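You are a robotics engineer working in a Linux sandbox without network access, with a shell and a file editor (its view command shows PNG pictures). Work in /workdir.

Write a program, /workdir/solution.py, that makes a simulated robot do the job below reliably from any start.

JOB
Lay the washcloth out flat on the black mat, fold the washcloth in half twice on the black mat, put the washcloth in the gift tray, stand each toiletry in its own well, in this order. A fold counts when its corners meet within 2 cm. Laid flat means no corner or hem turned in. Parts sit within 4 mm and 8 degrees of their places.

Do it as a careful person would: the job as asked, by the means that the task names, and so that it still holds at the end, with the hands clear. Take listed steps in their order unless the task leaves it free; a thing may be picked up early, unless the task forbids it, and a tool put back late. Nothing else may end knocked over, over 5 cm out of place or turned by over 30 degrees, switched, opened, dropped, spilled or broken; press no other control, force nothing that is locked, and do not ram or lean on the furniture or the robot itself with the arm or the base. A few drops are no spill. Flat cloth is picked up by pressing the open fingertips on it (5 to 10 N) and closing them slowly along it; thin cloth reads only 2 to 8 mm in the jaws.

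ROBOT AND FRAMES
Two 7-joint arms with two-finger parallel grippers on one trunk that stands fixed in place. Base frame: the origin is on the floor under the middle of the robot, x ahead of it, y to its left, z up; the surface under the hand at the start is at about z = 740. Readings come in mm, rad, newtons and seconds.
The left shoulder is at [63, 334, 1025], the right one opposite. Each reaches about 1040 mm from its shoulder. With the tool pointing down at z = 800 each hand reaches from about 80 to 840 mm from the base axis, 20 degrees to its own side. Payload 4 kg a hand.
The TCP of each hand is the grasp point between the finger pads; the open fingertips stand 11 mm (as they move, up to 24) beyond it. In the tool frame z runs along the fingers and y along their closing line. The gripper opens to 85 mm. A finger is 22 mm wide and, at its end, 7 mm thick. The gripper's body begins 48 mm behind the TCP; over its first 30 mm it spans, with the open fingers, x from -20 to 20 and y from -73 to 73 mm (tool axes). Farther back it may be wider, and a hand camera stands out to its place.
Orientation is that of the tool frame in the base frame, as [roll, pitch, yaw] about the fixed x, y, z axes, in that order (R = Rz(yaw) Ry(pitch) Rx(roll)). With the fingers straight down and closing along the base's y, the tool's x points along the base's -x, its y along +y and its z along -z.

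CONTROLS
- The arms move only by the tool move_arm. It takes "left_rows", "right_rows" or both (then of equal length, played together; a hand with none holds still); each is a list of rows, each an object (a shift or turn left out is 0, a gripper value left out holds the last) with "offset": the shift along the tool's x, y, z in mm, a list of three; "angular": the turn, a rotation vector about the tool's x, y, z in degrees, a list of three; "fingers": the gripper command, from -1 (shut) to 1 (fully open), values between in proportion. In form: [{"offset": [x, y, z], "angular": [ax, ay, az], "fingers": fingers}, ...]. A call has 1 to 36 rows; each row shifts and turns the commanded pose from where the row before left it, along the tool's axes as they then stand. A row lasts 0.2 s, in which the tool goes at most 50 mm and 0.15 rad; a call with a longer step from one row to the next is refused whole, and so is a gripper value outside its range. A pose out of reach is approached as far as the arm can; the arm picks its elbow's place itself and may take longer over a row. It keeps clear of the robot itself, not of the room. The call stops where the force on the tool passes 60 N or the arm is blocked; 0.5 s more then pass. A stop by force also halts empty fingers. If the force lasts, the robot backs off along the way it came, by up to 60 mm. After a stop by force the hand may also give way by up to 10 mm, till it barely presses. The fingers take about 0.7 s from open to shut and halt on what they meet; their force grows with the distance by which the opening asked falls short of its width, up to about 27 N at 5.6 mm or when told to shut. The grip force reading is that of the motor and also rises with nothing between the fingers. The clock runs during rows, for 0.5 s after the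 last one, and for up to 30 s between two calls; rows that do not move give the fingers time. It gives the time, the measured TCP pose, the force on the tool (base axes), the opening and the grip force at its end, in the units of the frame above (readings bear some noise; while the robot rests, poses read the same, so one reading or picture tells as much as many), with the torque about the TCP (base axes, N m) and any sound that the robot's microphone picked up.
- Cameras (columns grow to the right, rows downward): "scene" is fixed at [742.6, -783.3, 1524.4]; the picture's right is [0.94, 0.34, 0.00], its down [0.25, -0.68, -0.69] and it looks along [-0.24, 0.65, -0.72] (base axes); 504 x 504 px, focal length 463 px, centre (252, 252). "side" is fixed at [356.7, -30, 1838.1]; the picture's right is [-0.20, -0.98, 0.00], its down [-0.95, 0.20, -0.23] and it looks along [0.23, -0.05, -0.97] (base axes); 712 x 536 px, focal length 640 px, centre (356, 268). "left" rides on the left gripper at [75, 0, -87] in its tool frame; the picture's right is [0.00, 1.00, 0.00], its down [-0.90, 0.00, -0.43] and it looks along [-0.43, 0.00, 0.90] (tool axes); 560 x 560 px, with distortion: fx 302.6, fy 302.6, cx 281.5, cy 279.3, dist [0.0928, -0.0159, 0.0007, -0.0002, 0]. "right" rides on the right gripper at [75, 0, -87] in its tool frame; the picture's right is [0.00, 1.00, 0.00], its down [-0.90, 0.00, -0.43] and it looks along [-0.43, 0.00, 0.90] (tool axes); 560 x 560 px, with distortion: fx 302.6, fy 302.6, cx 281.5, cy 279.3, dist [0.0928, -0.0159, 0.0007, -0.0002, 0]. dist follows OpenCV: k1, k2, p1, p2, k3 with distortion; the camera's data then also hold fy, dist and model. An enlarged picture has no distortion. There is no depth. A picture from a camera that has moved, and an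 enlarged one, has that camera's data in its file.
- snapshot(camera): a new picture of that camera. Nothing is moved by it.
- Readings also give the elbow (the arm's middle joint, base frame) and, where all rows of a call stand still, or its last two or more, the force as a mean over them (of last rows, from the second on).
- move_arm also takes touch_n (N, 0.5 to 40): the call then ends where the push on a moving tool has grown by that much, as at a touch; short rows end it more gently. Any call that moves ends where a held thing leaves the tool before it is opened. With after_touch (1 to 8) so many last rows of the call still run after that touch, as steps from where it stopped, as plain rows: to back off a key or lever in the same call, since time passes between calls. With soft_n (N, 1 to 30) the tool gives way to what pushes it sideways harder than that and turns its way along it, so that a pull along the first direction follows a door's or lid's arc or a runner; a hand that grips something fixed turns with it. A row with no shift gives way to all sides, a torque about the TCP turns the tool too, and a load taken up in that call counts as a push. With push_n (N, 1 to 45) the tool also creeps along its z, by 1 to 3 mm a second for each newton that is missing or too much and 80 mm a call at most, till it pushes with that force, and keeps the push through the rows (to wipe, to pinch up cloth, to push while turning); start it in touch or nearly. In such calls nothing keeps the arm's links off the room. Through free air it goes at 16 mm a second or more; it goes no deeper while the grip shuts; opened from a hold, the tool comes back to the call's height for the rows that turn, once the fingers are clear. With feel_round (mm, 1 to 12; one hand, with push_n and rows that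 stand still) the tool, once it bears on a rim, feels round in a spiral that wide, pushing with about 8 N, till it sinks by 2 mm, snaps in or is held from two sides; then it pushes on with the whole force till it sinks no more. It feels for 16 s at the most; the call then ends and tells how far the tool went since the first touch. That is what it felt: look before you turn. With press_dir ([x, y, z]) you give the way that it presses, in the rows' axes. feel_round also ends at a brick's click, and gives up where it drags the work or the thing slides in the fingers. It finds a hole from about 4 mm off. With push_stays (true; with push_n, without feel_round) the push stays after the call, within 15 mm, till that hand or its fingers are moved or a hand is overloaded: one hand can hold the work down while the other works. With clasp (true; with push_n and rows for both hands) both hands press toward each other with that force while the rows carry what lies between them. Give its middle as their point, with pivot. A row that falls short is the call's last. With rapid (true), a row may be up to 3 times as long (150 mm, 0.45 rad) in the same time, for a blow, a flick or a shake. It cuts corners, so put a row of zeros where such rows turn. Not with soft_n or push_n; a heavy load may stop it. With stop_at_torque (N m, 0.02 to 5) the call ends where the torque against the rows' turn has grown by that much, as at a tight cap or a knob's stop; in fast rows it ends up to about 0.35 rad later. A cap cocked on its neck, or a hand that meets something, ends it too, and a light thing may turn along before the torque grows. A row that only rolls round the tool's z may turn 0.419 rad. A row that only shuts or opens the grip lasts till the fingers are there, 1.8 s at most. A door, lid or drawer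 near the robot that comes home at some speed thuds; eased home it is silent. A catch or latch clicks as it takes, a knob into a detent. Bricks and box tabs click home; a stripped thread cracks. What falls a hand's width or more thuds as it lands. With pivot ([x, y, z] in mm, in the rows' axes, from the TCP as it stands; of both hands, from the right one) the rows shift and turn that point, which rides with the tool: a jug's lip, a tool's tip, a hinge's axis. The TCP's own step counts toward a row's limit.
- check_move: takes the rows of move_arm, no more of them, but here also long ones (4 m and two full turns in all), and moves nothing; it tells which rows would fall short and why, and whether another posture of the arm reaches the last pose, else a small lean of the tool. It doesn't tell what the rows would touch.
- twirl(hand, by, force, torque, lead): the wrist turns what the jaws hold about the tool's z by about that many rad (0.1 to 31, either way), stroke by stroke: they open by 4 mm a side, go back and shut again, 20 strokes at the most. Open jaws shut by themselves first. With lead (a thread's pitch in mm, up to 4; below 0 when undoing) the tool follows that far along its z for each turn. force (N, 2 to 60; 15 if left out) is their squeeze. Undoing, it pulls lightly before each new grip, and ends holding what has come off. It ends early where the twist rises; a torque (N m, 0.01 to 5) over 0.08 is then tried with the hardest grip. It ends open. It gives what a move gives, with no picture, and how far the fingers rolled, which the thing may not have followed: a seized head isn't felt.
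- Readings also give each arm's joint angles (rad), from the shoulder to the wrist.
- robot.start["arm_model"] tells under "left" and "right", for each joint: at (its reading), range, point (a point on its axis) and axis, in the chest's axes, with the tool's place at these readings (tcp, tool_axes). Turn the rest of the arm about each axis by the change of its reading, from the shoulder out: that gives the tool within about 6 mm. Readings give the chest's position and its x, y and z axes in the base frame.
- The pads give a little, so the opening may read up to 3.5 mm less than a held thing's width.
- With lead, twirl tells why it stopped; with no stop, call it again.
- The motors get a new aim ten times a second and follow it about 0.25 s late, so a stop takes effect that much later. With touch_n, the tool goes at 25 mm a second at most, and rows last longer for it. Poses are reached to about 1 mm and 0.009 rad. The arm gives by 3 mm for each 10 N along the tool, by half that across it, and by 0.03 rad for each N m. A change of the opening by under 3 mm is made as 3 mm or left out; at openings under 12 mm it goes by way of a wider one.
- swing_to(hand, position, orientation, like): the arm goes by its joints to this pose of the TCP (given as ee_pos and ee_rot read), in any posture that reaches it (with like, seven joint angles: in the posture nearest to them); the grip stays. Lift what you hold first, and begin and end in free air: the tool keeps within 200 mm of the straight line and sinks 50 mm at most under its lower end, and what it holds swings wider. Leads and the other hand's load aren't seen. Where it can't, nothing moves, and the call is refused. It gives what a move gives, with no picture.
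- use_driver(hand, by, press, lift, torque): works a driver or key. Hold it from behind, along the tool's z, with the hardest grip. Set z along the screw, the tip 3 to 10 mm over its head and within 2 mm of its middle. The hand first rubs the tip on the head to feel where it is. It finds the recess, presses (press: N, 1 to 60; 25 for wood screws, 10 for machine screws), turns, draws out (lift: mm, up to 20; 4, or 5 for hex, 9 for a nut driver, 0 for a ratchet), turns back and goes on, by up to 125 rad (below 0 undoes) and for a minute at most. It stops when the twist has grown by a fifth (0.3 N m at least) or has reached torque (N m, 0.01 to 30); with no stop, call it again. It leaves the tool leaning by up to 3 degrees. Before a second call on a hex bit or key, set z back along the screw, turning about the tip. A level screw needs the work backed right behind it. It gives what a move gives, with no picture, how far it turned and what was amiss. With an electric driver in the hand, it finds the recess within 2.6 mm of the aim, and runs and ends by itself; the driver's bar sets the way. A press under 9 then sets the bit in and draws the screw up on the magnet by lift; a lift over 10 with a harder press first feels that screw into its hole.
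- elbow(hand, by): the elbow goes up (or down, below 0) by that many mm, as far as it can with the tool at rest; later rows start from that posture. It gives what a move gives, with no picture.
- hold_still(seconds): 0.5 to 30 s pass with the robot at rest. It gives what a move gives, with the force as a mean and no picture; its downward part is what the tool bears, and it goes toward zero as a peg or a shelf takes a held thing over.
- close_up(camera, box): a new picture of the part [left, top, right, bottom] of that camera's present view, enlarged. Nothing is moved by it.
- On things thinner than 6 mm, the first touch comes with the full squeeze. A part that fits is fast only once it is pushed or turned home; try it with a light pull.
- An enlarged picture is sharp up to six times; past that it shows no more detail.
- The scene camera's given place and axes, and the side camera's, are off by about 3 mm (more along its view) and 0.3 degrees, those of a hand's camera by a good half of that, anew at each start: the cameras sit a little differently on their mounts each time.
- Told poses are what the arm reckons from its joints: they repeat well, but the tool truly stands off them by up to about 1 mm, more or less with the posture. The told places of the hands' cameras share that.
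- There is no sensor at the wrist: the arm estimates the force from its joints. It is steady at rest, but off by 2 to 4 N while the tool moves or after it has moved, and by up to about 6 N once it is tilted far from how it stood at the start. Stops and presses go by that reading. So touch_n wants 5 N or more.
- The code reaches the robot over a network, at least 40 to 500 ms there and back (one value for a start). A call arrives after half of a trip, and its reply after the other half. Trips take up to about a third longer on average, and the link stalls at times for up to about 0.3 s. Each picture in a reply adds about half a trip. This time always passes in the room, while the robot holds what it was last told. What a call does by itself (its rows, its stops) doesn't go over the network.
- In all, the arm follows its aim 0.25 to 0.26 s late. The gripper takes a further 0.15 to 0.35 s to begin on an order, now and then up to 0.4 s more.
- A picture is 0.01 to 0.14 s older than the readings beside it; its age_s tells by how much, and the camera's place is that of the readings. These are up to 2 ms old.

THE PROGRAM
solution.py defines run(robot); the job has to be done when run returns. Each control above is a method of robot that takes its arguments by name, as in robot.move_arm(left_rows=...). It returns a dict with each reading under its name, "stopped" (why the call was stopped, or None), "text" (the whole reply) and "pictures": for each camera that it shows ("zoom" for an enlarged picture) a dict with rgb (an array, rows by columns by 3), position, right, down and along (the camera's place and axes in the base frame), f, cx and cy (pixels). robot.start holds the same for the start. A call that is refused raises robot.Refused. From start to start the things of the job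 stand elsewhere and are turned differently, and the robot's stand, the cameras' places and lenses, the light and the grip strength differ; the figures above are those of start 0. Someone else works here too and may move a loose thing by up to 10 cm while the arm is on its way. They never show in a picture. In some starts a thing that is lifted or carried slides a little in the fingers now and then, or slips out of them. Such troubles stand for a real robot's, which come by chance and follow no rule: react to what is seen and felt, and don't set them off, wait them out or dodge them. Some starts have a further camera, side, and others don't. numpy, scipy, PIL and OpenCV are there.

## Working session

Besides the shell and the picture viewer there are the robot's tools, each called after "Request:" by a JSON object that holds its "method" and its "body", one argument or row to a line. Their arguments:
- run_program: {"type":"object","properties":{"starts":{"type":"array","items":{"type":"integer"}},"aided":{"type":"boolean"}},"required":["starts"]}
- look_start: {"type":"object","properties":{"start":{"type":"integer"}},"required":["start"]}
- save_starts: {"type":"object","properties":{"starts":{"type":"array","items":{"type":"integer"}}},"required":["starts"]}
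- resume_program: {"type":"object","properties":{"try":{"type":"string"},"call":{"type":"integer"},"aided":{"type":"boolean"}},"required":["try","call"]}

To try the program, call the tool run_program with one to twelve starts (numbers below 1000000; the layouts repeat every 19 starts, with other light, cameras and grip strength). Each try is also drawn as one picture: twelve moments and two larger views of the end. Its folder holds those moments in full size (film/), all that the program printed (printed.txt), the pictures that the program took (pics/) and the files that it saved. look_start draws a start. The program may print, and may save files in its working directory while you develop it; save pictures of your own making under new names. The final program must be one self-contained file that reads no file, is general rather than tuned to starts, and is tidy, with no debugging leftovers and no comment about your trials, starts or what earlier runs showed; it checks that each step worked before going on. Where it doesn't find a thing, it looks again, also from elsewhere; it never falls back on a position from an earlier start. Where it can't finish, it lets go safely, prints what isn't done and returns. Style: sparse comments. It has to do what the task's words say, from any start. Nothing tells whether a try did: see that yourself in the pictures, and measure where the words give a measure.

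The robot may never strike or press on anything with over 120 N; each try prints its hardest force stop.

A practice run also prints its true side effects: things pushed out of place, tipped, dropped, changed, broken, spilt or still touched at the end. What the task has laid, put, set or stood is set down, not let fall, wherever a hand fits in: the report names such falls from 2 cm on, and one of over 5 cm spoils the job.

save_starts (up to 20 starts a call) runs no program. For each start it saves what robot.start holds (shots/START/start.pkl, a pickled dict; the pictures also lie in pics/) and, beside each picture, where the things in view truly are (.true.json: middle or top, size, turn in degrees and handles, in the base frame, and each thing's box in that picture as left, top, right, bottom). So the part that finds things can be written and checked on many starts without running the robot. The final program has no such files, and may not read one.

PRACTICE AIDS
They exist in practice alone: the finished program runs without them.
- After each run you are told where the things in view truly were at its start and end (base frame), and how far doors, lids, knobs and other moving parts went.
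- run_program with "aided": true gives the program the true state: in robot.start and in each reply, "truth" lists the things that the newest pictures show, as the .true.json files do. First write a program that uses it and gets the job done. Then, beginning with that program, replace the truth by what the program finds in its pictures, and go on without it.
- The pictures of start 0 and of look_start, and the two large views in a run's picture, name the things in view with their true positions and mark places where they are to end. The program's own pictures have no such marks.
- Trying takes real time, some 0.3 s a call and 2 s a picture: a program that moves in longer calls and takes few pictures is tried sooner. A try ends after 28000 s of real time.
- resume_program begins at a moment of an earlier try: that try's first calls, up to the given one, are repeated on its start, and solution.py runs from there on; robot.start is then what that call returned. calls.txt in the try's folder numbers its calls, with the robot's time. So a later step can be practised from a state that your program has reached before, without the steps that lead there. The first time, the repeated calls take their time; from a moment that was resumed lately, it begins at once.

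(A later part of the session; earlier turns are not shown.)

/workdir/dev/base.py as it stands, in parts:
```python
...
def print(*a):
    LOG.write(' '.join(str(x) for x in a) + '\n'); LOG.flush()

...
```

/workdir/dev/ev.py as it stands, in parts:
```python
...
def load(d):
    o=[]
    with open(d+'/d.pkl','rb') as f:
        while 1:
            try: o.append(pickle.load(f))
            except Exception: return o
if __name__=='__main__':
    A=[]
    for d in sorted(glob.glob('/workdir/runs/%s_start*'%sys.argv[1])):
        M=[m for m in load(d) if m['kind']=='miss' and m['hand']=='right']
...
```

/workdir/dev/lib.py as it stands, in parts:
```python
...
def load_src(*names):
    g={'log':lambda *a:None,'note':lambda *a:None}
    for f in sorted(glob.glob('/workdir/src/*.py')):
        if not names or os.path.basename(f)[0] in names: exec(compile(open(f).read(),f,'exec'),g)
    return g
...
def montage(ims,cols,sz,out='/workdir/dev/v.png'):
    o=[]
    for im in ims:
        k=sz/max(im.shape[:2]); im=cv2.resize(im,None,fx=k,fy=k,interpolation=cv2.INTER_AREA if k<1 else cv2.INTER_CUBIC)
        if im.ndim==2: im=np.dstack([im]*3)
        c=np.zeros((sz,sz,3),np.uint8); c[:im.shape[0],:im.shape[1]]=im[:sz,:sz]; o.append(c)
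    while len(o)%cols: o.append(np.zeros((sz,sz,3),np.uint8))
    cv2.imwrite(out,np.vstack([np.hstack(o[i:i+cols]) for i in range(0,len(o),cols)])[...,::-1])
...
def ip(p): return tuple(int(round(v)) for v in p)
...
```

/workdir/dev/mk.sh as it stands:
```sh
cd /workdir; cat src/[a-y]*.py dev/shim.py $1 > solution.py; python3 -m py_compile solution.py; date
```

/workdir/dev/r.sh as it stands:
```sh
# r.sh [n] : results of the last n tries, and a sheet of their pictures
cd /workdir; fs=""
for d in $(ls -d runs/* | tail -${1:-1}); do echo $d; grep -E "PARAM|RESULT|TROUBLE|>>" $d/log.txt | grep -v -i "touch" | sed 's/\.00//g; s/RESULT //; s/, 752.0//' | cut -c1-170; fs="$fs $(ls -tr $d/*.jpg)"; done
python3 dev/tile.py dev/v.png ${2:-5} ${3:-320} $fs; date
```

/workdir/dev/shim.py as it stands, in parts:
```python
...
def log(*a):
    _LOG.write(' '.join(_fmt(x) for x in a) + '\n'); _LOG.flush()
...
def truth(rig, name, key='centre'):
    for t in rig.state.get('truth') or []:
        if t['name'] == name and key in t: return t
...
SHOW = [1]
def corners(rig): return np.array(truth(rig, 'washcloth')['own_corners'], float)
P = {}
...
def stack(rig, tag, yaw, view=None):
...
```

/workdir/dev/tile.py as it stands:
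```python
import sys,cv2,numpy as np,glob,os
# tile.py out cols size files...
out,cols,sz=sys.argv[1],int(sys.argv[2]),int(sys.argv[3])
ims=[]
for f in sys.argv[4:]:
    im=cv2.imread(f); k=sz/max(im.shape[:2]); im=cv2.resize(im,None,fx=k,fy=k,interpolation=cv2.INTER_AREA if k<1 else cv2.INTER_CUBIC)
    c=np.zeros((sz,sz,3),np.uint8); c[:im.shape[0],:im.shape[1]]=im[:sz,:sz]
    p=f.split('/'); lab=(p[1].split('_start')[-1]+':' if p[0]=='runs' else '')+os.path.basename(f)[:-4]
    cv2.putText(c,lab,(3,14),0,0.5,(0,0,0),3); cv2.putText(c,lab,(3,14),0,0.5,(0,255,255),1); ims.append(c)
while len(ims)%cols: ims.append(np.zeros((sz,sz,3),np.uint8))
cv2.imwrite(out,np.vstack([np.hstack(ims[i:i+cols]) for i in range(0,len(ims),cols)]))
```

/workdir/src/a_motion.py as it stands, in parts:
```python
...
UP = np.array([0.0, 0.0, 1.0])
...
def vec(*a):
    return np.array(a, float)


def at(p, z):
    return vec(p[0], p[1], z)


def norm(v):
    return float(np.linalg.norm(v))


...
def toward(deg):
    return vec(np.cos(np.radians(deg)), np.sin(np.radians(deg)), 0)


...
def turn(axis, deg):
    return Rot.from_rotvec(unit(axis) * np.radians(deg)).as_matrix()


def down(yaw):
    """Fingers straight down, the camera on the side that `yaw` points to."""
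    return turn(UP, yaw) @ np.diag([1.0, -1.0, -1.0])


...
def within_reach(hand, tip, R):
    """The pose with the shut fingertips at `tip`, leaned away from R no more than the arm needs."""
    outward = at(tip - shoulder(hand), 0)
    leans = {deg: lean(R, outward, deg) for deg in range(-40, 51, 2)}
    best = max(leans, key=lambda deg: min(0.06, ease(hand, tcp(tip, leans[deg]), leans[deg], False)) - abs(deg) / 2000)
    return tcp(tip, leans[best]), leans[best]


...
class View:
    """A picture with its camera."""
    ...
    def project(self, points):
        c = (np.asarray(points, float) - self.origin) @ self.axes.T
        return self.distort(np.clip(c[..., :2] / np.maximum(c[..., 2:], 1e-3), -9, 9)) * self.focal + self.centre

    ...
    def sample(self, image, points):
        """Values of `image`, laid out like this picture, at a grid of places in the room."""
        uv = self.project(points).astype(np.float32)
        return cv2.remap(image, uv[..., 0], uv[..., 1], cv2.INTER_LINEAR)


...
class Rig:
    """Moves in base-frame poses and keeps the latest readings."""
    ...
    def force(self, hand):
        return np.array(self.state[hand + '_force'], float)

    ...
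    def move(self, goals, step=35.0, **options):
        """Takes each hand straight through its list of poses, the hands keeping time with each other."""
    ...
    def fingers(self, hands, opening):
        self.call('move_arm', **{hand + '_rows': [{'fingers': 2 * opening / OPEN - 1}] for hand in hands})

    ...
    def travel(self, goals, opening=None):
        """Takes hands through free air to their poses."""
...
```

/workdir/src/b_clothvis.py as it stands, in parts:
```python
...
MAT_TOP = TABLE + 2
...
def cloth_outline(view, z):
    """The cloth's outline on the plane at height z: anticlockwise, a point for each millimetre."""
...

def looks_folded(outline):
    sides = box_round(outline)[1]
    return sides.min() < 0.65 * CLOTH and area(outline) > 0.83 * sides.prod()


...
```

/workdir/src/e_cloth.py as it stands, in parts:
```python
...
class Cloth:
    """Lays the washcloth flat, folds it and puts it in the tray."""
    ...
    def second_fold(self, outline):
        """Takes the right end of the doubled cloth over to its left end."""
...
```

```bash
cd /workdir && cat > dev/s.sh <<'EOF'
cd /workdir; for d in $(ls -dv runs/$1_start*); do echo "== $d"; grep -E "${2:-PARAM|RESULT|TROUBLE}" $d/log.txt | sed -E "s/RESULT //; s/'//g; s/(round[0-9]+ #[0-9]+ open 0\.[0-8][0-9]).*/\1/" | awk '/^round.* open 0\.[0-8][0-9]$/{printf "%s%s ", $2, "="$4; next} {print}' | cut -c1-190; done; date
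EOF
sh dev/s.sh 021
```

```text
== runs/021_start0
PARAM {jaws1: 55, jaws2: 65, x2: -20, x3: 0, bite3: 40, jaws0: 30}
#6=0.29 round1 #35 open 0.97 top 766 spans [279 272 250 271] diag [271 265] z [2 3 8 0] at [537  82] yaw 6
round2 #42 open 1.00 top 750 spans [278 277 273 274] diag [277 274] z [2 0 5 0] at [534  83] yaw 5
f1 #56 [[10,5,17],[-2,15,9]] max 15 top 762 [142 280] fill 0.94
f2 #69 [[7,6,7],[4,8,14],[2,-4,19]] max 11 top 777 [141 146] fill 0.96
air #80 maxxy 22 max3 24 [[5,8,6],[-1,-1,8],[-2,-13,16]] open 0.20 top 843 (460.00, 115.00, 785.00) 
in #87 [[5,5,9],[-4,-6,12],[-9,-20,16]] max 28 top 780 [153 152] fill 0.91
PARAM {jaws1: 45, jaws2: 50, x2: -5, x3: -15, bite3: 48, jaws0: 45}
#94=0.27 #110=0.31 #128=0.41 no neighbour
#152=0.50 TROUBLE the arm could not carry the cloth there
#180=0.32 TROUBLE the arm could not carry the cloth there
#208=0.38 no neighbour
#232=0.42 round7 #249 open 0.98 top 753 spans [276 269 267 277] diag [271 273] z [8 0 7 0] at [551  66] yaw 3
round8 #256 open 1.00 top 753 spans [276 274 276 278] diag [273 278] z [8 0 5 0] at [549  67] yaw 3
f1 #270 [[25,8,7],[8,13,5]] max 26 top 759 [148 281] fill 0.93
f2 #283 [[25,8,5],[18,8,9],[11,3,18]] max 26 top 778 [148 143] fill 0.95
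air #294 maxxy 26 max3 26 [[25,8,5],[17,9,9],[10,3,17]] open 0.18 top 846 (484.00, 109.00, 791.00) 
in #301 [[25,2,6],[19,4,10],[9,-5,16]] max 25 top 780 [152 144] fill 0.94
== runs/021_start1
PARAM {jaws1: 45, jaws2: 65, x2: -20, x3: -15, bite3: 40, jaws0: 30}
#4=0.31 round1 #21 open 0.97 top 759 spans [278 270 253 268] diag [266 268] z [ 1  0 14  0] at [576 186] yaw 5
round2 #28 open 1.00 top 752 spans [278 275 274 275] diag [275 276] z [1 0 7 0] at [573 186] yaw 5
round3 #45 open 0.99 top 758 spans [277 268 263 273] diag [271 269] z [ 2 13  7  0] at [586 189] yaw 4
round4 #52 open 1.00 top 749 spans [277 275 276 274] diag [275 277] z [2 1 4 0] at [583 189] yaw 4
f1 #66 [[14,4,10],[7,14,13]] max 16 top 764 [140 282] fill 0.96
f2 #79 [[12,3,6],[10,9,13],[3,0,14]] max 13 top 779 [144 149] fill 0.95
air #90 maxxy 13 max3 15 [[11,4,5],[7,8,11],[0,-4,13]] open 0.19 top 846 (513.00, 221.00, 787.00) 
in #97 [[12,2,6],[9,5,14],[1,-5,15]] max 13 top 783 [145 147] fill 0.95
PARAM {jaws1: 55, jaws2: 65, x2: -5, x3: 0, bite3: 48, jaws0: 30}
#104=0.27 TROUBLE the cloth slipped out of the fingers
#119=0.43 #137=0.44 no neighbour
#161=0.43 round4 #178 open 0.98 top 761 spans [274 269 254 269] diag [263 270] z [13  0 12  3] at [578 168] yaw 0
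round5 #185 open 1.00 top 758 spans [274 272 275 273] diag [270 276] z [13  0 11  3] at [576 167] yaw 0
f1 #199 [[7,8,15],[-10,16,1]] max 18 top 766 [142 285] fill 0.94
f2 #212 [[4,8,6],[10,11,12],[14,2,17]] max 14 top 789 [141 148] fill 0.95
air #223 maxxy 17 max3 21 [[5,11,3],[9,15,8],[12,7,16]] open 0.18 top 847 (509.00, 210.00, 793.00) 
in #230 [[3,11,5],[8,14,12],[11,2,17]] max 16 top 789 [143 152] fill 0.94
== runs/021_start3
PARAM {jaws1: 55, jaws2: 50, x2: -5, x3: 0, bite3: 40, jaws0: 45}
#4=0.28 #21=0.82 round2 #38 open 0.98 top 756 spans [277 273 258 265] diag [268 268] z [ 3  1 11  0] at [465 218] yaw 1
round3 #45 open 1.00 top 751 spans [276 277 275 272] diag [273 276] z [3 1 6 0] at [460 218] yaw 2
f1 #59 [[9,7,8],[2,11,8]] max 11 top 761 [141 283] fill 0.94
f2 #72 [[10,6,5],[2,5,10],[0,-5,17]] max 15 top 777 [145 147] fill 0.96
air #83 maxxy 18 max3 20 [[8,8,5],[1,3,8],[-2,-7,15]] open 0.19 top 845 (391.00, 254.00, 786.00) 
in #90 [[6,2,6],[1,0,10],[-4,-11,16]] max 16 top 777 [148 143] fill 0.95
PARAM {jaws1: 55, jaws2: 65, x2: -5, x3: 0, bite3: 40, jaws0: 30}
#97=0.26 TROUBLE the cloth slipped out of the fingers
#114=0.25 TROUBLE the fingers missed the cloth
#129=0.26 #145=0.35 #163=0.40 no neighbour
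#187=0.42 #205=0.37 no neighbour
#229=0.44 #247=0.33 TROUBLE the fingers missed the cloth
#261=0.34 TROUBLE the fingers missed the cloth
#275=0.34 no neighbour
#299=0.55 TROUBLE the washcloth is not laid flat
== runs/021_start5
PARAM {jaws1: 55, jaws2: 65, x2: -5, x3: -15, bite3: 40, jaws0: 45}
#4=0.31 round1 #33 open 0.98 top 755 spans [278 271 255 270] diag [269 267] z [ 0  0 10  0] at [493 131] yaw 5
round2 #40 open 1.00 top 752 spans [278 276 274 274] diag [276 275] z [0 0 7 0] at [490 132] yaw 5
f1 #54 [[11,5,21],[2,10,6]] max 11 top 766 [143 285] fill 0.94
f2 #67 [[5,6,6],[5,13,12],[0,-1,17]] max 14 top 776 [146 152] fill 0.95
air #78 maxxy 20 max3 20 [[4,7,4],[1,12,9],[-3,-8,13]] open 0.20 top 846 (416.00, 165.00, 785.00) 
in #85 [[2,4,6],[1,9,13],[-8,-11,14]] max 21 top 779 [150 151] fill 0.92
PARAM {jaws1: 55, jaws2: 50, x2: -20, x3: 0, bite3: 40, jaws0: 30}
#91=0.27 #107=0.46 no neighbour
#131=0.44 no neighbour
#155=0.40 no neighbour
#179=0.35 no neighbour
#203=0.43 #221=0.45 no neighbour
#245=0.33 no neighbour
#269=0.38 #287=0.50 round10 #304 open 0.98 top 756 spans [278 269 256 274] diag [268 270] z [0 0 0 1] at [508 127] yaw 2
round11 #311 open 1.00 top 748 spans [278 272 276 277] diag [275 276] z [0 0 0 1] at [507 127] yaw 2
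f1 #325 [[10,4,20],[-2,13,12]] max 13 top 765 [144 286] fill 0.93
f2 #338 [[5,5,6],[3,9,12],[4,-3,23]] max 12 top 779 [145 149] fill 0.96
air #350 maxxy 13 max3 18 [[4,6,5],[0,4,10],[0,-7,17]] open 0.19 top 841 (438.00, 164.00, 785.00) 
in #357 [[3,4,8],[1,1,13],[-2,-12,22]] max 16 top 778 [147 144] fill 0.95
== runs/021_start9
PARAM {jaws1: 45, jaws2: 65, x2: -20, x3: 0, bite3: 40, jaws0: 45}
#4=0.30 round1 #33 open 0.97 top 754 spans [279 271 250 270] diag [267 268] z [0 0 9 0] at [392 136] yaw 9
round2 #40 open 1.00 top 750 spans [278 275 274 275] diag [275 276] z [0 0 5 0] at [388 137] yaw 9
f1 #54 [[13,5,15],[17,10,9]] max 19 top 761 [142 285] fill 0.95
f2 #67 [[12,5,8],[14,12,18],[2,-2,14]] max 18 top 785 [150 150] fill 0.94
air #79 maxxy 23 max3 23 [[10,7,6],[-2,-8,13],[12,11,14]] open 0.20 top 845 (321.00, 166.00, 786.00) 
in #86 [[9,2,8],[10,0,18],[-8,-15,12]] max 24 top 785 [151 146] fill 0.95
PARAM {jaws1: 55, jaws2: 65, x2: -20, x3: -15, bite3: 48, jaws0: 45}
#93=0.26 #109=0.39 #127=0.30 no neighbour
#151=0.38 no neighbour
#175=0.37 #193=0.42 no neighbour
#217=0.53 #235=0.47 no neighbour
#259=0.42 no neighbour
#283=0.33 no neighbour
#307=0.41 no neighbour
#331=0.39 TROUBLE the arm could not carry the cloth there
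TROUBLE the washcloth is not laid flat
== runs/021_start13
PARAM {jaws1: 55, jaws2: 65, x2: -20, x3: -15, bite3: 40, jaws0: 45}
#6=0.30 round1 #35 open 1.00 top 753 spans [277 271 258 273] diag [271 269] z [1 1 8 0] at [531  78] yaw 4
round2 #42 open 1.00 top 751 spans [278 275 275 274] diag [278 274] z [1 0 6 0] at [528  77] yaw 4
f1 #56 [[6,9,15],[-2,14,7]] max 14 top 760 [142 286] fill 0.94
f2 #69 [[4,8,7],[3,11,17],[4,-1,22]] max 12 top 777 [143 149] fill 0.95
air #80 maxxy 12 max3 21 [[3,11,6],[-1,10,11],[-1,-1,21]] open 0.19 top 845 (452.00, 107.00, 786.00) 
in #87 [[1,1,6],[-2,1,16],[-6,-14,19]] max 16 top 779 [147 146] fill 0.94
PARAM {jaws1: 55, jaws2: 50, x2: -5, x3: 0, bite3: 48, jaws0: 45}
#93=0.27 #109=0.46 TROUBLE the cloth is out of reach
#138=0.69 round3 #155 open 1.00 top 751 spans [276 272 263 271] diag [271 270] z [0 0 6 0] at [533  44] yaw -8
round4 #174 open 0.97 top 760 spans [277 268 254 273] diag [269 267] z [ 1 15  7  0] at [538  82] yaw 5
round5 #181 open 1.00 top 751 spans [277 274 276 275] diag [275 276] z [1 5 5 0] at [536  82] yaw 5
f1 #195 [[14,11,11],[1,15,13]] max 17 top 763 [144 289] fill 0.92
f2 #208 [[13,10,5],[3,10,6],[2,4,16]] max 16 top 778 [146 149] fill 0.95
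air #219 maxxy 16 max3 17 [[12,12,4],[2,11,4],[1,4,14]] open 0.19 top 850 (465.00, 122.00, 788.00) 
in #226 [[10,6,6],[1,6,8],[-4,-7,16]] max 19 top 779 [149 147] fill 0.94
== runs/021_start14
PARAM {jaws1: 45, jaws2: 65, x2: -20, x3: 0, bite3: 40, jaws0: 45}
#6=0.29 #35=0.85 round2 #52 open 0.98 top 756 spans [276 270 264 266] diag [268 269] z [ 3  4 11  0] at [635  22] yaw 1
round3 #59 open 1.00 top 753 spans [276 276 276 271] diag [274 275] z [3 0 8 0] at [632  22] yaw 1
f1 #73 [[3,1,12],[10,13,3]] max 16 top 764 [140 283] fill 0.97
f2 #86 [[1,-2,6],[15,20,12],[-1,10,11]] max 26 top 775 [151 154] fill 0.94
air #97 maxxy 28 max3 30 [[0,1,6],[-3,10,8],[14,25,9]] open 0.19 top 849 (568.00, 67.00, 789.00) 
in #104 [[2,2,5],[14,20,13],[-3,7,13]] max 24 top 778 [149 155] fill 0.94
PARAM {jaws1: 45, jaws2: 65, x2: -5, x3: -15, bite3: 40, jaws0: 45}
#110=0.27 #126=0.40 #155=0.48 no neighbour
#179=0.48 no neighbour
#203=0.40 no neighbour
#227=0.49 #245=0.37 no neighbour
#269=0.45 #287=0.43 round9 #316 open 0.97 top 760 spans [279 265 263 276] diag [270 271] z [0 9 0 0] at [632  40] yaw 5
round10 #323 open 1.00 top 750 spans [279 272 277 277] diag [274 278] z [0 4 0 0] at [629  41] yaw 4
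TROUBLE the cloth is out of reach
== runs/021_start15
PARAM {jaws1: 55, jaws2: 65, x2: -20, x3: -15, bite3: 40, jaws0: 30}
#6=0.32 round1 #23 open 0.98 top 757 spans [279 269 259 271] diag [269 270] z [ 0  3 12  0] at [494 290] yaw 8
round2 #30 open 1.00 top 752 spans [279 273 274 275] diag [274 277] z [0 2 7 0] at [492 290] yaw 8
f1 #44 [[-2,3,16],[-12,13,7]] max 17 top 761 [143 285] fill 0.95
f2 #58 [[-3,4,7],[-2,11,17],[4,-6,19]] max 17 top 779 [145 152] fill 0.94
air #69 maxxy 18 max3 19 [[-5,2,5],[-5,9,14],[0,-9,17]] open 0.19 top 847 (414.00, 317.00, 786.00) 
in #76 [[-7,1,7],[-5,7,17],[-4,-11,19]] max 18 top 782 [145 152] fill 0.94
PARAM {jaws1: 45, jaws2: 50, x2: -5, x3: -15, bite3: 48, jaws0: 30}
#83=0.27 #99=0.48 no neighbour
#123=0.50 no neighbour
#147=0.51 no neighbour
#171=0.47 TROUBLE the cloth is out of reach
#195=0.60 round6 #224 open 0.97 top 758 spans [277 269 257 270] diag [269 268] z [0 9 7 8] at [495 282] yaw 5
round7 #231 open 1.00 top 753 spans [277 274 275 274] diag [276 274] z [0 4 4 8] at [493 281] yaw 5
f1 #245 [[16,6,15],[3,12,5]] max 16 top 764 [144 288] fill 0.94
f2 #258 [[13,6,7],[8,14,17],[4,2,18]] max 16 top 781 [149 152] fill 0.94
air #269 maxxy 15 max3 17 [[12,8,5],[5,13,10],[0,-1,14]] open 0.18 top 845 (424.00, 318.00, 791.00) 
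in #276 [[12,2,8],[4,5,17],[-6,-10,15]] max 21 top 781 [151 149] fill 0.93
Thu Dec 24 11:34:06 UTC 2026
```

```bash
cd /workdir && python3 dev/tile.py dev/v.png 6 275 runs/021_start5/round_{107,131,155,179,203,221}.jpg runs/021_start9/round_{109,127,151,175,193,217}.jpg runs/021_start15/round_{099,123,147,171,195}.jpg runs/021_start14/round_179.jpg; grep -E "CORNER|round|neighb" runs/021_start5/log.txt | sed -n '/round1 #107/,/#221/p' | cut -c1-100; grep -B6 "TROUBLE" runs/021_start{0,13,14,15}/log.txt | grep -E ">>|TROUBLE" | cut -c1-260
```

```text
RESULT round1 #107 open 0.46 top 782 spans [173 366 176  23] diag [136 141] z [5 0 0 0] at [485 150]
CORNER [632.8, 259.6] true 2 err 2 score 21 h 2 ang 90 rad 2.51 len 19 26
CORNER [311.8, 76.8] true 0 err 14 score -13 h 10 ang 105 rad 5.91 len 16 203
CORNER [373.7, 124.9] true 0 err 5 score 20 h 15 ang 75 rad 3.70 len 107 173
RESULT no neighbour
RESULT round2 #131 open 0.44 top 777 spans [200 137 235 177] diag [263  48] z [0 0 1 0] at [508 111]
CORNER [356.9, -15.9] true 0 err 3 score 67 h 5 ang 89 rad 6.03 len 166 83
CORNER [626.8, 245.2] true 2 err 10 score -20 h 18 ang 56 rad 3.97 len 256 73
CORNER [530.3, 180.1] true 2 err 3 score 15 h 12 ang 58 rad 2.11 len 256 102
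RESULT no neighbour
RESULT round3 #155 open 0.40 top 780 spans [250 248  68  24] diag [171  64] z [15  0  0  1] at [533 
CORNER [524.3, 30.4] true 3 err 1 score 52 h 1 ang 100 rad 3.30 len 231 44
CORNER [641.5, 258.5] true 0 err 4 score -19 h 14 ang 94 rad 3.81 len 21 30
CORNER [442.6, 41.0] true 2 err 2 score 49 h 0 ang 91 rad 3.39 len 59 44
RESULT no neighbour
RESULT round4 #179 open 0.35 top 793 spans [142  53 238 149] diag [147 137] z [0 1 0 7] at [551 172]
CORNER [542.4, 79.4] true 2 err 2 score 49 h 3 ang 98 rad 4.24 len 53 49
CORNER [618.5, 192.2] true 1 err 2 score 35 h 2 ang 91 rad 3.94 len 32 42
CORNER [418.2, 218.8] true 0 err 66 score -56 h -35 ang 101 rad 0.61 len 66 89
RESULT no neighbour
RESULT round5 #203 open 0.43 top 775 spans [257 260  75 142] diag [237  78] z [29 22  0  0] at [474 
CORNER [477.7, 15.9] true 3 err 24 score 0 h 23 ang 108 rad 2.60 len 256 137
CORNER [627.1, 254.2] true 2 err 2 score -49 h 28 ang 91 rad 3.41 len 37 256
RESULT round6 #221 open 0.45 top 785 spans [216  86 157 211] diag [111 203] z [ 4  9  0 11] at [487 
runs/021_start0/log.txt-   >> right hand out of reach, approached as far as the arm can: row 24 (row 24: joint 7 at its end (1 is at the shoulder); short by 13.0 mm and 0.105 rad)
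runs/021_start0/log.txt:TROUBLE the arm could not carry the cloth there
runs/021_start0/log.txt-   >> right hand out of reach, approached as far as the arm can: row 26 (row 26: joint 7 at its end (1 is at the shoulder); short by 6.0 mm and 0.07 rad)
runs/021_start0/log.txt:TROUBLE the arm could not carry the cloth there
runs/021_start13/log.txt-   >> right hand out of reach, approached as far as the arm can: row 15 (row 15: the arm would meet the other arm; short by 3.0 mm and 0.052 rad)
runs/021_start13/log.txt-   >> right hand out of reach, approached as far as the arm can: row 1 (row 1: the arm would meet the other arm; short by 9.0 mm and 0.122 rad)
runs/021_start13/log.txt:TROUBLE the cloth is out of reach
runs/021_start14/log.txt-   >> right hand out of reach, approached as far as the arm can: row 10 (row 10: joint 4 at its end (1 is at the shoulder); short by 17.0 mm and 0.087 rad)
runs/021_start14/log.txt-   >> right hand out of reach, approached as far as the arm can: row 1 (row 1: joint 4 at its end (1 is at the shoulder); short by 19.0 mm and 0.105 rad)
runs/021_start14/log.txt:TROUBLE the cloth is out of reach
runs/021_start15/log.txt-   >> left hand out of reach, approached as far as the arm can: row 5 (row 5: the arm would meet the other arm; short by 36.0 mm and 0.052 rad)
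runs/021_start15/log.txt-   >> left hand out of reach, approached as far as the arm can: row 1 (row 1: the arm would meet the other arm; short by 40.0 mm and 0.07 rad)
runs/021_start15/log.txt:TROUBLE the cloth is out of reach
```

View /workdir/dev/v.png

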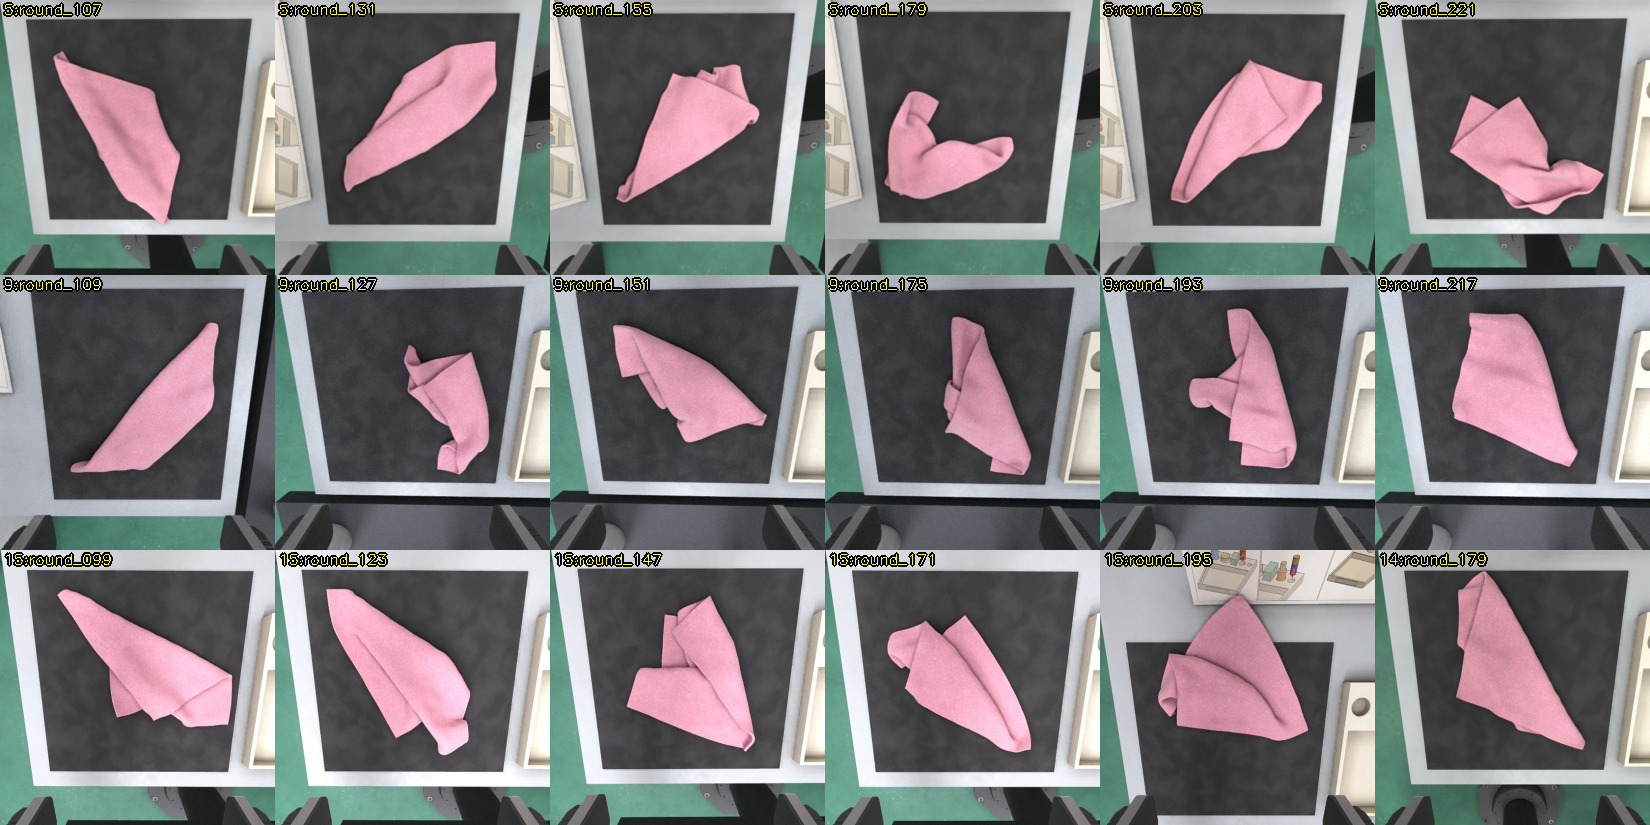

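```bash
cd /workdir && python3 dev/tile.py dev/v.png 5 330 runs/021_start0/{f1_056,f2_069,cf2_071,in_087,cin_089,f1_270,f2_283,cf2_285,in_301,cin_303}.jpg runs/021_start14/{f1_073,f2_086,cf2_088,in_104,cin_106}.jpg
```

```text
(no output)
```

View /workdir/dev/v.png

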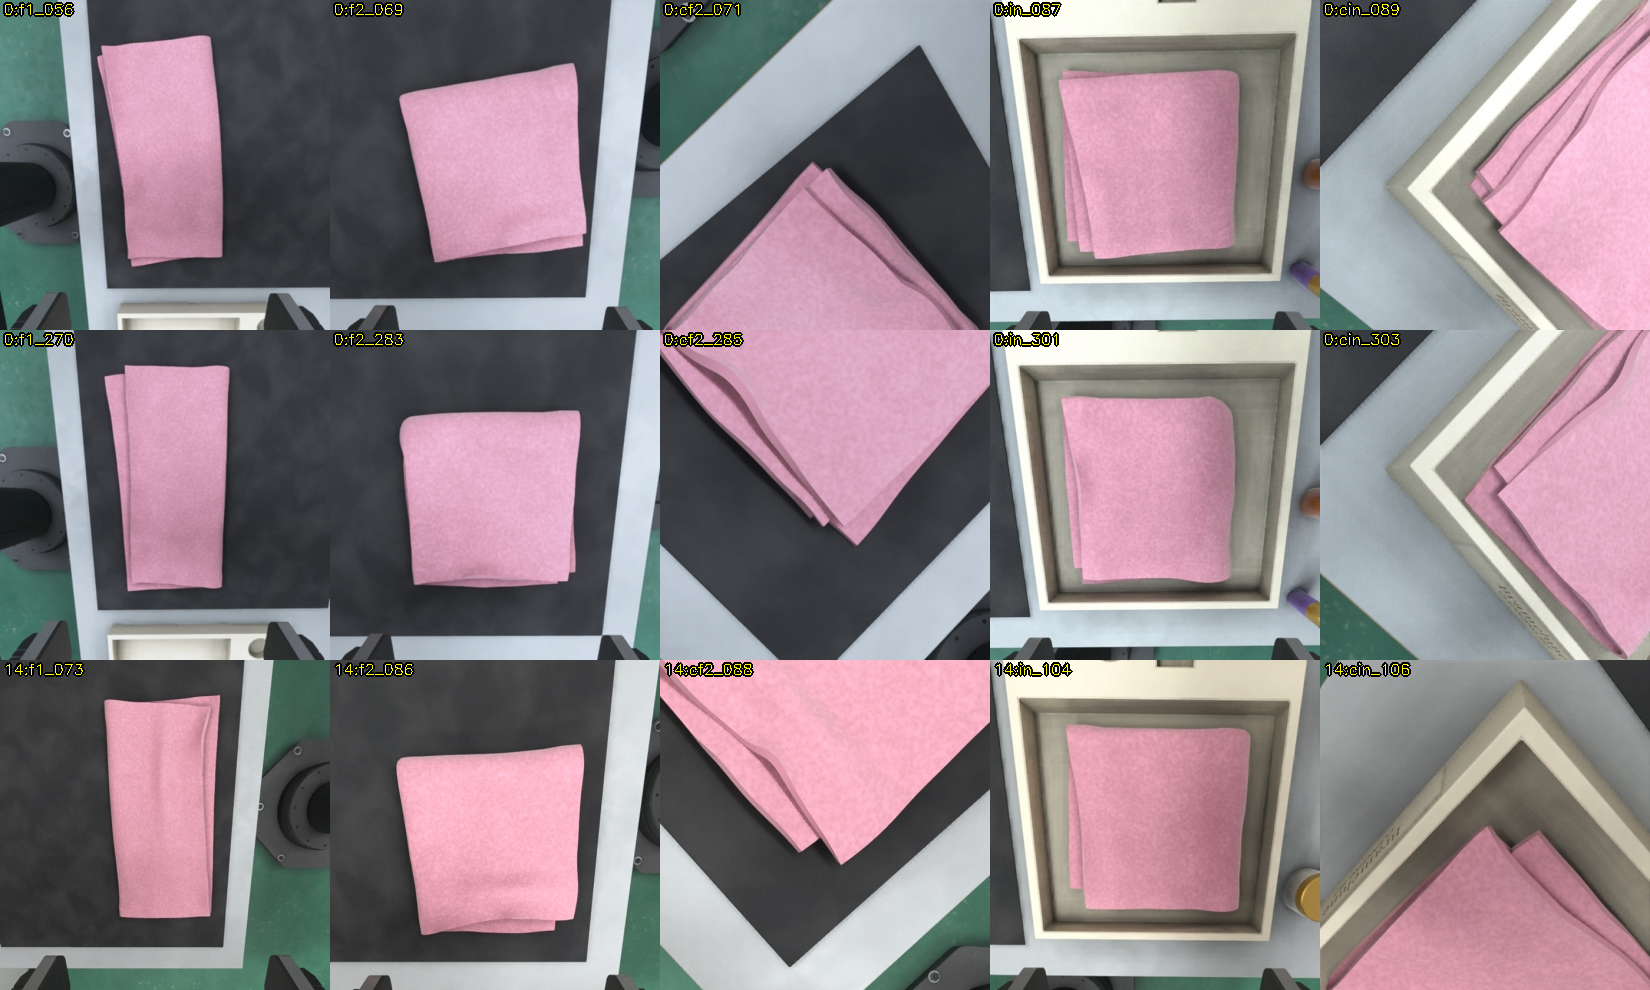

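```bash
cd /workdir && cat > dev/e16.py <<'EOF'
P.update(jaws2=65, x2=-10, over2=8, order=[3, 0, 1, 2]); SHOW[0] = 0
def run(robot):
    rig = Rig(robot); cl = Cloth(rig); cl.mat = vec(501, 230, 742); cl.yaw = 0.0; h = 'left'; yaw = 7
    def stroke(k, inward, height, d):
        C0 = corners(rig)[P['order']]
        tip = at(C0[k] + toward(yaw + inward) * 28, MAT_TOP + height); R = down(yaw); dv = turn(UP, yaw) @ vec(*d, 0)
        rig.travel({h: within_reach(h, tip + UP * 40, R)}, 0)
        rig.move({h: [within_reach(h, tip, R)]}, 8); F = rig.force(h)
        rig.move({h: [within_reach(h, tip + dv, R), within_reach(h, tip + dv, R), within_reach(h, tip + dv + UP * 24, R)]}, 4)
        log('RESULT', k, height, d, 'F%.1f' % F[2], str(np.round((corners(rig)[P['order']] - C0) @ turn(UP, yaw)).astype(int).tolist()), truth(rig, 'washcloth')['top_z'])
    rig.fingers([h], 0)
    for k, inward, height, d in ((1, -45, 8, (10, 0)), (2, 45, 6, (10, 0)), (2, 45, 8, (0, 8)), (1, -45, 8, (0, -8)), (1, -45, 8, (-8, 0)), (1, -45, 9.5, (8, 8))): stroke(k, inward, height, d)
    view = cl.view('left'); stack(rig, 'f1', yaw, view)
    cl.second_fold(cloth_outline(view, 752))
    view = cl.view('left', vec(420, 300, 750), 120); stack(rig, 'f2', yaw, view)
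    for height, d in ((19, (0, 10)), (17, (-10, 0)), (19, (10, 0)), (19, (0, -10)), (15, (0, 12))): stroke(3, -45, height, d)
    view = cl.view('left', vec(420, 300, 750), 120); stack(rig, 'f2', yaw, view)
EOF
sh dev/mk.sh dev/e16.py
```

```text
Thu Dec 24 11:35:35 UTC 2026
```

Request:
{"method": "resume_program", "body": {
  "try": "018_start12",
  "call": 68,
  "aided": true
}}

```text
start 12: the program ran to its end; ended at 228 s after 55 calls; force stops 0; side effects: none; picture: runs/022_start12/film.png
truly, at the start (base frame, mm): washcloth middle [496.0, 231.0, 766.0], its own corners [[491.0, 296.0, 749.0], [452.0, 204.0, 745.0], [568.0, 100.0, 745.0], [510.0, 297.0, 745.0]], 30% lying open; gift tray top [436.0, -90.0, 746.0], turned -90.0 degrees; toner bottle middle [654.0, -234.0, 785.0], turned -76.0 degrees; cream jar middle [342.0, -345.0, 760.0], turned 162.0 degrees; soap carton middle [365.0, -278.0, 765.0], turned 175.0 degrees; serum bottle middle [483.0, -346.0, 778.0], turned -171.0 degrees; balm stick middle [704.0, -277.0, 771.0], turned -173.0 degrees; purple colour pan middle [446.0, -420.0, 744.0], turned -103.0 degrees; pink colour pan middle [366.0, -420.0, 744.0], turned -96.0 degrees; gold grid middle [596.0, -405.0, 744.0], turned -87.0 degrees; cream colour pan middle [486.0, -485.0, 744.0], turned -81.0 degrees; blue colour pan middle [426.0, -485.0, 744.0], turned -103.0 degrees; gift tray middle [476.0, -90.0, 758.0], turned -90.0 degrees; brown colour pan middle [366.0, -485.0, 744.0], turned -93.0 degrees; palette lid middle [631.0, -620.0, 839.0], turned to 112.0 degrees (shut 0.0, open 112.0); leaflet middle [810.0, 90.0, 873.0], turned -103.0 degrees
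truly, at the end (base frame, mm): washcloth middle [419.0, 306.0, 755.0], its own corners [[338.0, 360.0, 750.0], [348.0, 385.0, 757.0], [358.0, 369.0, 763.0], [350.0, 350.0, 745.0]], 28% lying open; black mat top [501.0, 230.0, 742.0], turned -90.0 degrees; gift tray top [436.0, -90.0, 746.0], turned -90.0 degrees; toner bottle middle [654.0, -234.0, 785.0], turned -76.0 degrees; cream jar middle [342.0, -345.0, 760.0], turned 162.0 degrees; soap carton middle [365.0, -278.0, 765.0], turned 175.0 degrees; serum bottle middle [483.0, -346.0, 778.0], turned -171.0 degrees; balm stick middle [704.0, -277.0, 771.0], turned -173.0 degrees; gift tray middle [476.0, -90.0, 758.0], turned -90.0 degrees; purple colour pan middle [446.0, -420.0, 744.0], turned -103.0 degrees; gold grid middle [596.0, -405.0, 744.0], turned -87.0 degrees; pink colour pan middle [366.0, -420.0, 744.0], turned -96.0 degrees; cream colour pan middle [486.0, -485.0, 744.0], turned -81.0 degrees; blue colour pan middle [426.0, -485.0, 744.0], turned -103.0 degrees; brown colour pan middle [366.0, -485.0, 744.0], turned -93.0 degrees; leaflet middle [810.0, 90.0, 873.0], turned -103.0 degrees
truly, parts that move: palette lid turns from 0 (shut) to 112 (open) degrees: 112 at the start, 112 to 112 on the way, 112 at the end
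```

```bash
cd /workdir && sh dev/r.sh 1 3 330
```

```text
runs/022_start12
1 8 (10, 0) F3.9 [[3, 1, 0], [7, 0, -6], [0, 0, 0], [0, 0, 0]] 760
2 6 (10, 0) F3.9 [[0, 0, 0], [0, 0, 0], [6, -1, -2], [1, 0, 0]] 760
2 8 (0, 8) F3.3 [[0, 0, 0], [0, 0, 0], [-3, 2, -1], [0, 1, 0]] 760
1 8 (0, -8) F2.2 [[-1, -1, 0], [-2, -5, 0], [0, 0, 0], [0, 0, 0]] 760
1 8 (-8, 0) F3.8 [[0, 1, 0], [-8, 1, -2], [0, 0, 0], [0, 0, 0]] 760
1 9.50 (8, 8) F2.1 [[0, 0, 0], [8, 7, 1], [0, 0, 0], [0, 0, 0]] 761
f1 #23 [[-5,11,9],[-6,10,7]] max 11 top 761 [141 286] fill 0.96
f2 #37 [[-7,5,5],[5,26,13],[13,8,20]] max 26 top 779 [150 157] fill 0.91
3 19 (0, 10) F2.3 [[0, -1, 0], [1, 0, 0], [-1, 1, 0], [-1, 2, -1]] 777
3 17 (-10, 0) F2.5 [[1, 0, 0], [-6, -1, -1], [-7, -1, -1], [-8, -1, 0]] 775
3 19 (10, 0) F3.2 [[-1, 1, 0], [2, 1, 1], [4, 1, 0], [8, 0, 0]] 776
3 19 (0, -10) F1.1 [[0, 0, 0], [0, 0, 0], [0, 0, 0], [-3, -5, 1]] 776
3 15 (0, 12) F4.5 [[1, -1, 0], [1, 6, 0], [2, 8, 0], [1, 12, -2]] 774
f2 #55 [[-11,11,5],[2,35,12],[10,18,18]] max 35 top 774 [153 161] fill 0.89
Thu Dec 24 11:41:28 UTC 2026
```

```bash
cd /workdir && python3 - <<'EOF'
p='src/b_clothvis.py'; s=open(p).read()
s=s.replace('''def looks_folded(''','''def outer_corner(outline, way):
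    """The corner, toward `way`, of a square that just takes in the tips of all layers there."""
    axes = np.array([toward(way - 45), toward(way + 45)])
    tip = outline[np.argmax(outline @ toward(way))]
    near = outline[np.linalg.norm(outline - tip, axis=1) < 35]
    return tip + ((near - tip) @ axes.T).max(0) @ axes


def top_corner(view, outer, way):
    """The top layer's corner: the innermost place near `outer` from which two edges run off squarely."""
    cell, half = 0.5, 150
    steps = np.arange(-half, half + 1) * cell
    centre = outer - toward(way) * 40
    grid = centre + steps[:, None, None] * toward(way - 45) + steps[:, None] * toward(way + 45)
    light = np.log(view.sample(view.rgb.astype(np.float32).mean(2), grid) + 10)
    light = np.clip(light - np.median(light[half - 40:half, half - 40:half]), -0.3, 0.3)
    rays = []
    for image in (light, light.T):
        responses = []
        for slant in range(-24, 25, 3):
            M = cv2.getRotationMatrix2D((half, half), slant, 1)
            turned = cv2.warpAffine(image, M, image.shape, borderMode=cv2.BORDER_REPLICATE)
            slope = ndimage.gaussian_filter(turned, (1.5, 3), (1, 0)) - ndimage.gaussian_filter(turned, (6, 3), (1, 0))
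            noise = 1.5 * np.median(np.abs(slope[half - 70:half, half - 70:half])) + 1e-5
            run = ndimage.uniform_filter1d(np.clip(slope / noise, -5, 5), 49, 1, origin=24)
            responses.append(cv2.warpAffine(np.abs(run), M, image.shape, flags=cv2.INTER_LINEAR | cv2.WARP_INVERSE_MAP))
        rays.append(np.max(responses, 0))
    strength = np.minimum(rays[0], rays[1].T)[half - 30:half + 75, half - 30:half + 75]
    found = grid[half - 30:half + 75, half - 30:half + 75][strength > P.get('thr', 2.8)]
    return found[np.argmin(found @ toward(way))] + toward(way) * 2.5 if len(found) else None


def looks_folded(''')
open(p,'w').write(s)
p='dev/lib.py'; s=open(p).read()
s=s.replace("g={'log'","g={'P':{},'log'")
open(p,'w').write(s)
EOF
cat > dev/t_top.py <<'EOF'
from t_item import *
from ev import load
def stacks(run):
    for d in sorted(glob.glob('/workdir/runs/%s_start*'%run)):
        for m in load(d):
            if m['kind']=='stack':
                v=View.__new__(View); v.__dict__=m['view']; yield d.split('start')[-1],m,v
if __name__=='__main__':
  S=list(stacks(sys.argv[1]))
  for thr in map(float,sys.argv[2:]):
    P['thr']=thr; ims=[]; o=''; t0=time.time()
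    for s,m,v in S:
        for k,way in (((1,135),(2,225)) if m['tag']=='f1' else ((3,135),)):
            z=m['C'][k,2]+2; way+=m['yaw']; out=outer_corner(cloth_outline(v,z),way); c=top_corner(v,out,way)
            e=None if c is None else np.round((c-m['C'][k])@np.array([toward(way-45),toward(way+45)]).T).astype(int).tolist()
            o+=' %s%s'%(m['tag'],str(e).replace(' ',''))
            if e is None or np.abs(e).max()>4:
                im=v.rgb.copy(); u=ip(v.project(m['C'][k])); cv2.circle(im,u,2,(0,255,0),1)
                if c is not None: cv2.circle(im,ip(v.project(c)),2,(0,0,255),1)
                im=np.pad(im,((70,70),(70,70),(0,0)))[u[1]:u[1]+140,u[0]:u[0]+140].copy(); ims.append(im)
    print(thr,o,len(ims),time.time()-t0)
  if ims: montage(ims[:12],6,270)
EOF
cd dev; python3 t_top.py 021 2.2 3.2 2.7
```

```text
2.2  f1[-8,-5] f1[-7,-5] f2[-4,-8] in[2,-7] f1[-6,-6] f1[-3,-9] f2[-2,0] in[-1,-4] f1[-7,-2] f1[-8,-9] f2[-2,-2] in[-4,-1] f1[-10,-5] f1[-5,-5] f2[-1,0] in[-4,-4] f1[-10,-5] f1[-7,-3] f2[-2,-10] in[-1,-9] f1[-11,-5] f1[-4,-5] f2[0,-6] in[-1,-6] f1[-1,-4] f1[-6,-4] f2[2,-2] in[-6,-5] f1[-8,-6] f1[-7,-3] f2[-3,-3] in[1,-3] f1[-10,-3] f1[-9,-1] f2[0,-1] in[4,1] f1[-8,-3] f1[-4,-2] f2[-2,-6] in[0,-2] f1[-11,-4] f1[-7,-4] f2[1,-5] in[-2,-5] f1[-10,-1] f1[-3,-28] f2[-4,-8] in[-6,-7] f1[-10,-2] f1[0,-1] f2[-2,-5] in[-4,-7] 37 11.22117280960083
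3.2  f1[-4,-2] f1[-3,-3] f2[0,-3] in[-1,-2] f1[-4,-3] f1[-2,-5] f2[0,1] in[-1,-1] f1[-6,-1] f1[-1,-5] f2[0,-1] in[-1,0] f1[-7,-4] f1[-2,-4] f2[2,1] in[-3,-2] f1[-5,-3] f1[-3,-3] f2[-2,-6] in[-1,-7] f1[-8,-4] f1[-2,-2] f2[2,-5] in[0,-4] f1[0,-2] f1[-2,-3] f2[3,0] in[-2,-3] f1[-6,-4] f1[-6,-2] f2[0,-1] in[1,-1] f1[-7,-2] f1[-4,0] f2[2,0] in[4,2] f1[-4,-1] f1[-2,0] f2[1,-4] in[0,-1] f1[-6,-3] f1[-4,-3] f2[6,-6] in[0,-4] f1[-6,-1] f1[-5,-2] f2[-1,-4] in[-3,-4] f1[-5,-1] f1[0,0] f2[2,-2] in[-1,-3] 17 10.660543441772461
2.7  f1[-7,-4] f1[-5,-4] f2[0,-4] in[-1,-3] f1[-5,-6] f1[-3,-7] f2[-1,0] in[-1,-2] f1[-7,-2] f1[-7,-7] f2[-1,-1] in[-3,0] f1[-9,-4] f1[-3,-4] f2[2,0] in[-3,-3] f1[-7,-5] f1[-6,-3] f2[-2,-7] in[-1,-8] f1[-10,-4] f1[-2,-4] f2[1,-5] in[0,-5] f1[0,-4] f1[-3,-3] f2[2,0] in[-5,-4] f1[-8,-5] f1[-6,-2] f2[-1,-2] in[1,-2] f1[-9,-3] f1[-7,0] f2[1,-1] in[4,1] f1[-7,-2] f1[-3,0] f2[0,-5] in[0,-2] f1[-8,-4] f1[-6,-4] f2[4,-6] in[0,-4] f1[-9,-1] f1[-5,-4] f2[-2,-4] in[-5,-6] f1[-8,-1] f1[0,0] f2[0,-3] in[-2,-4] 28 11.602434158325195
```

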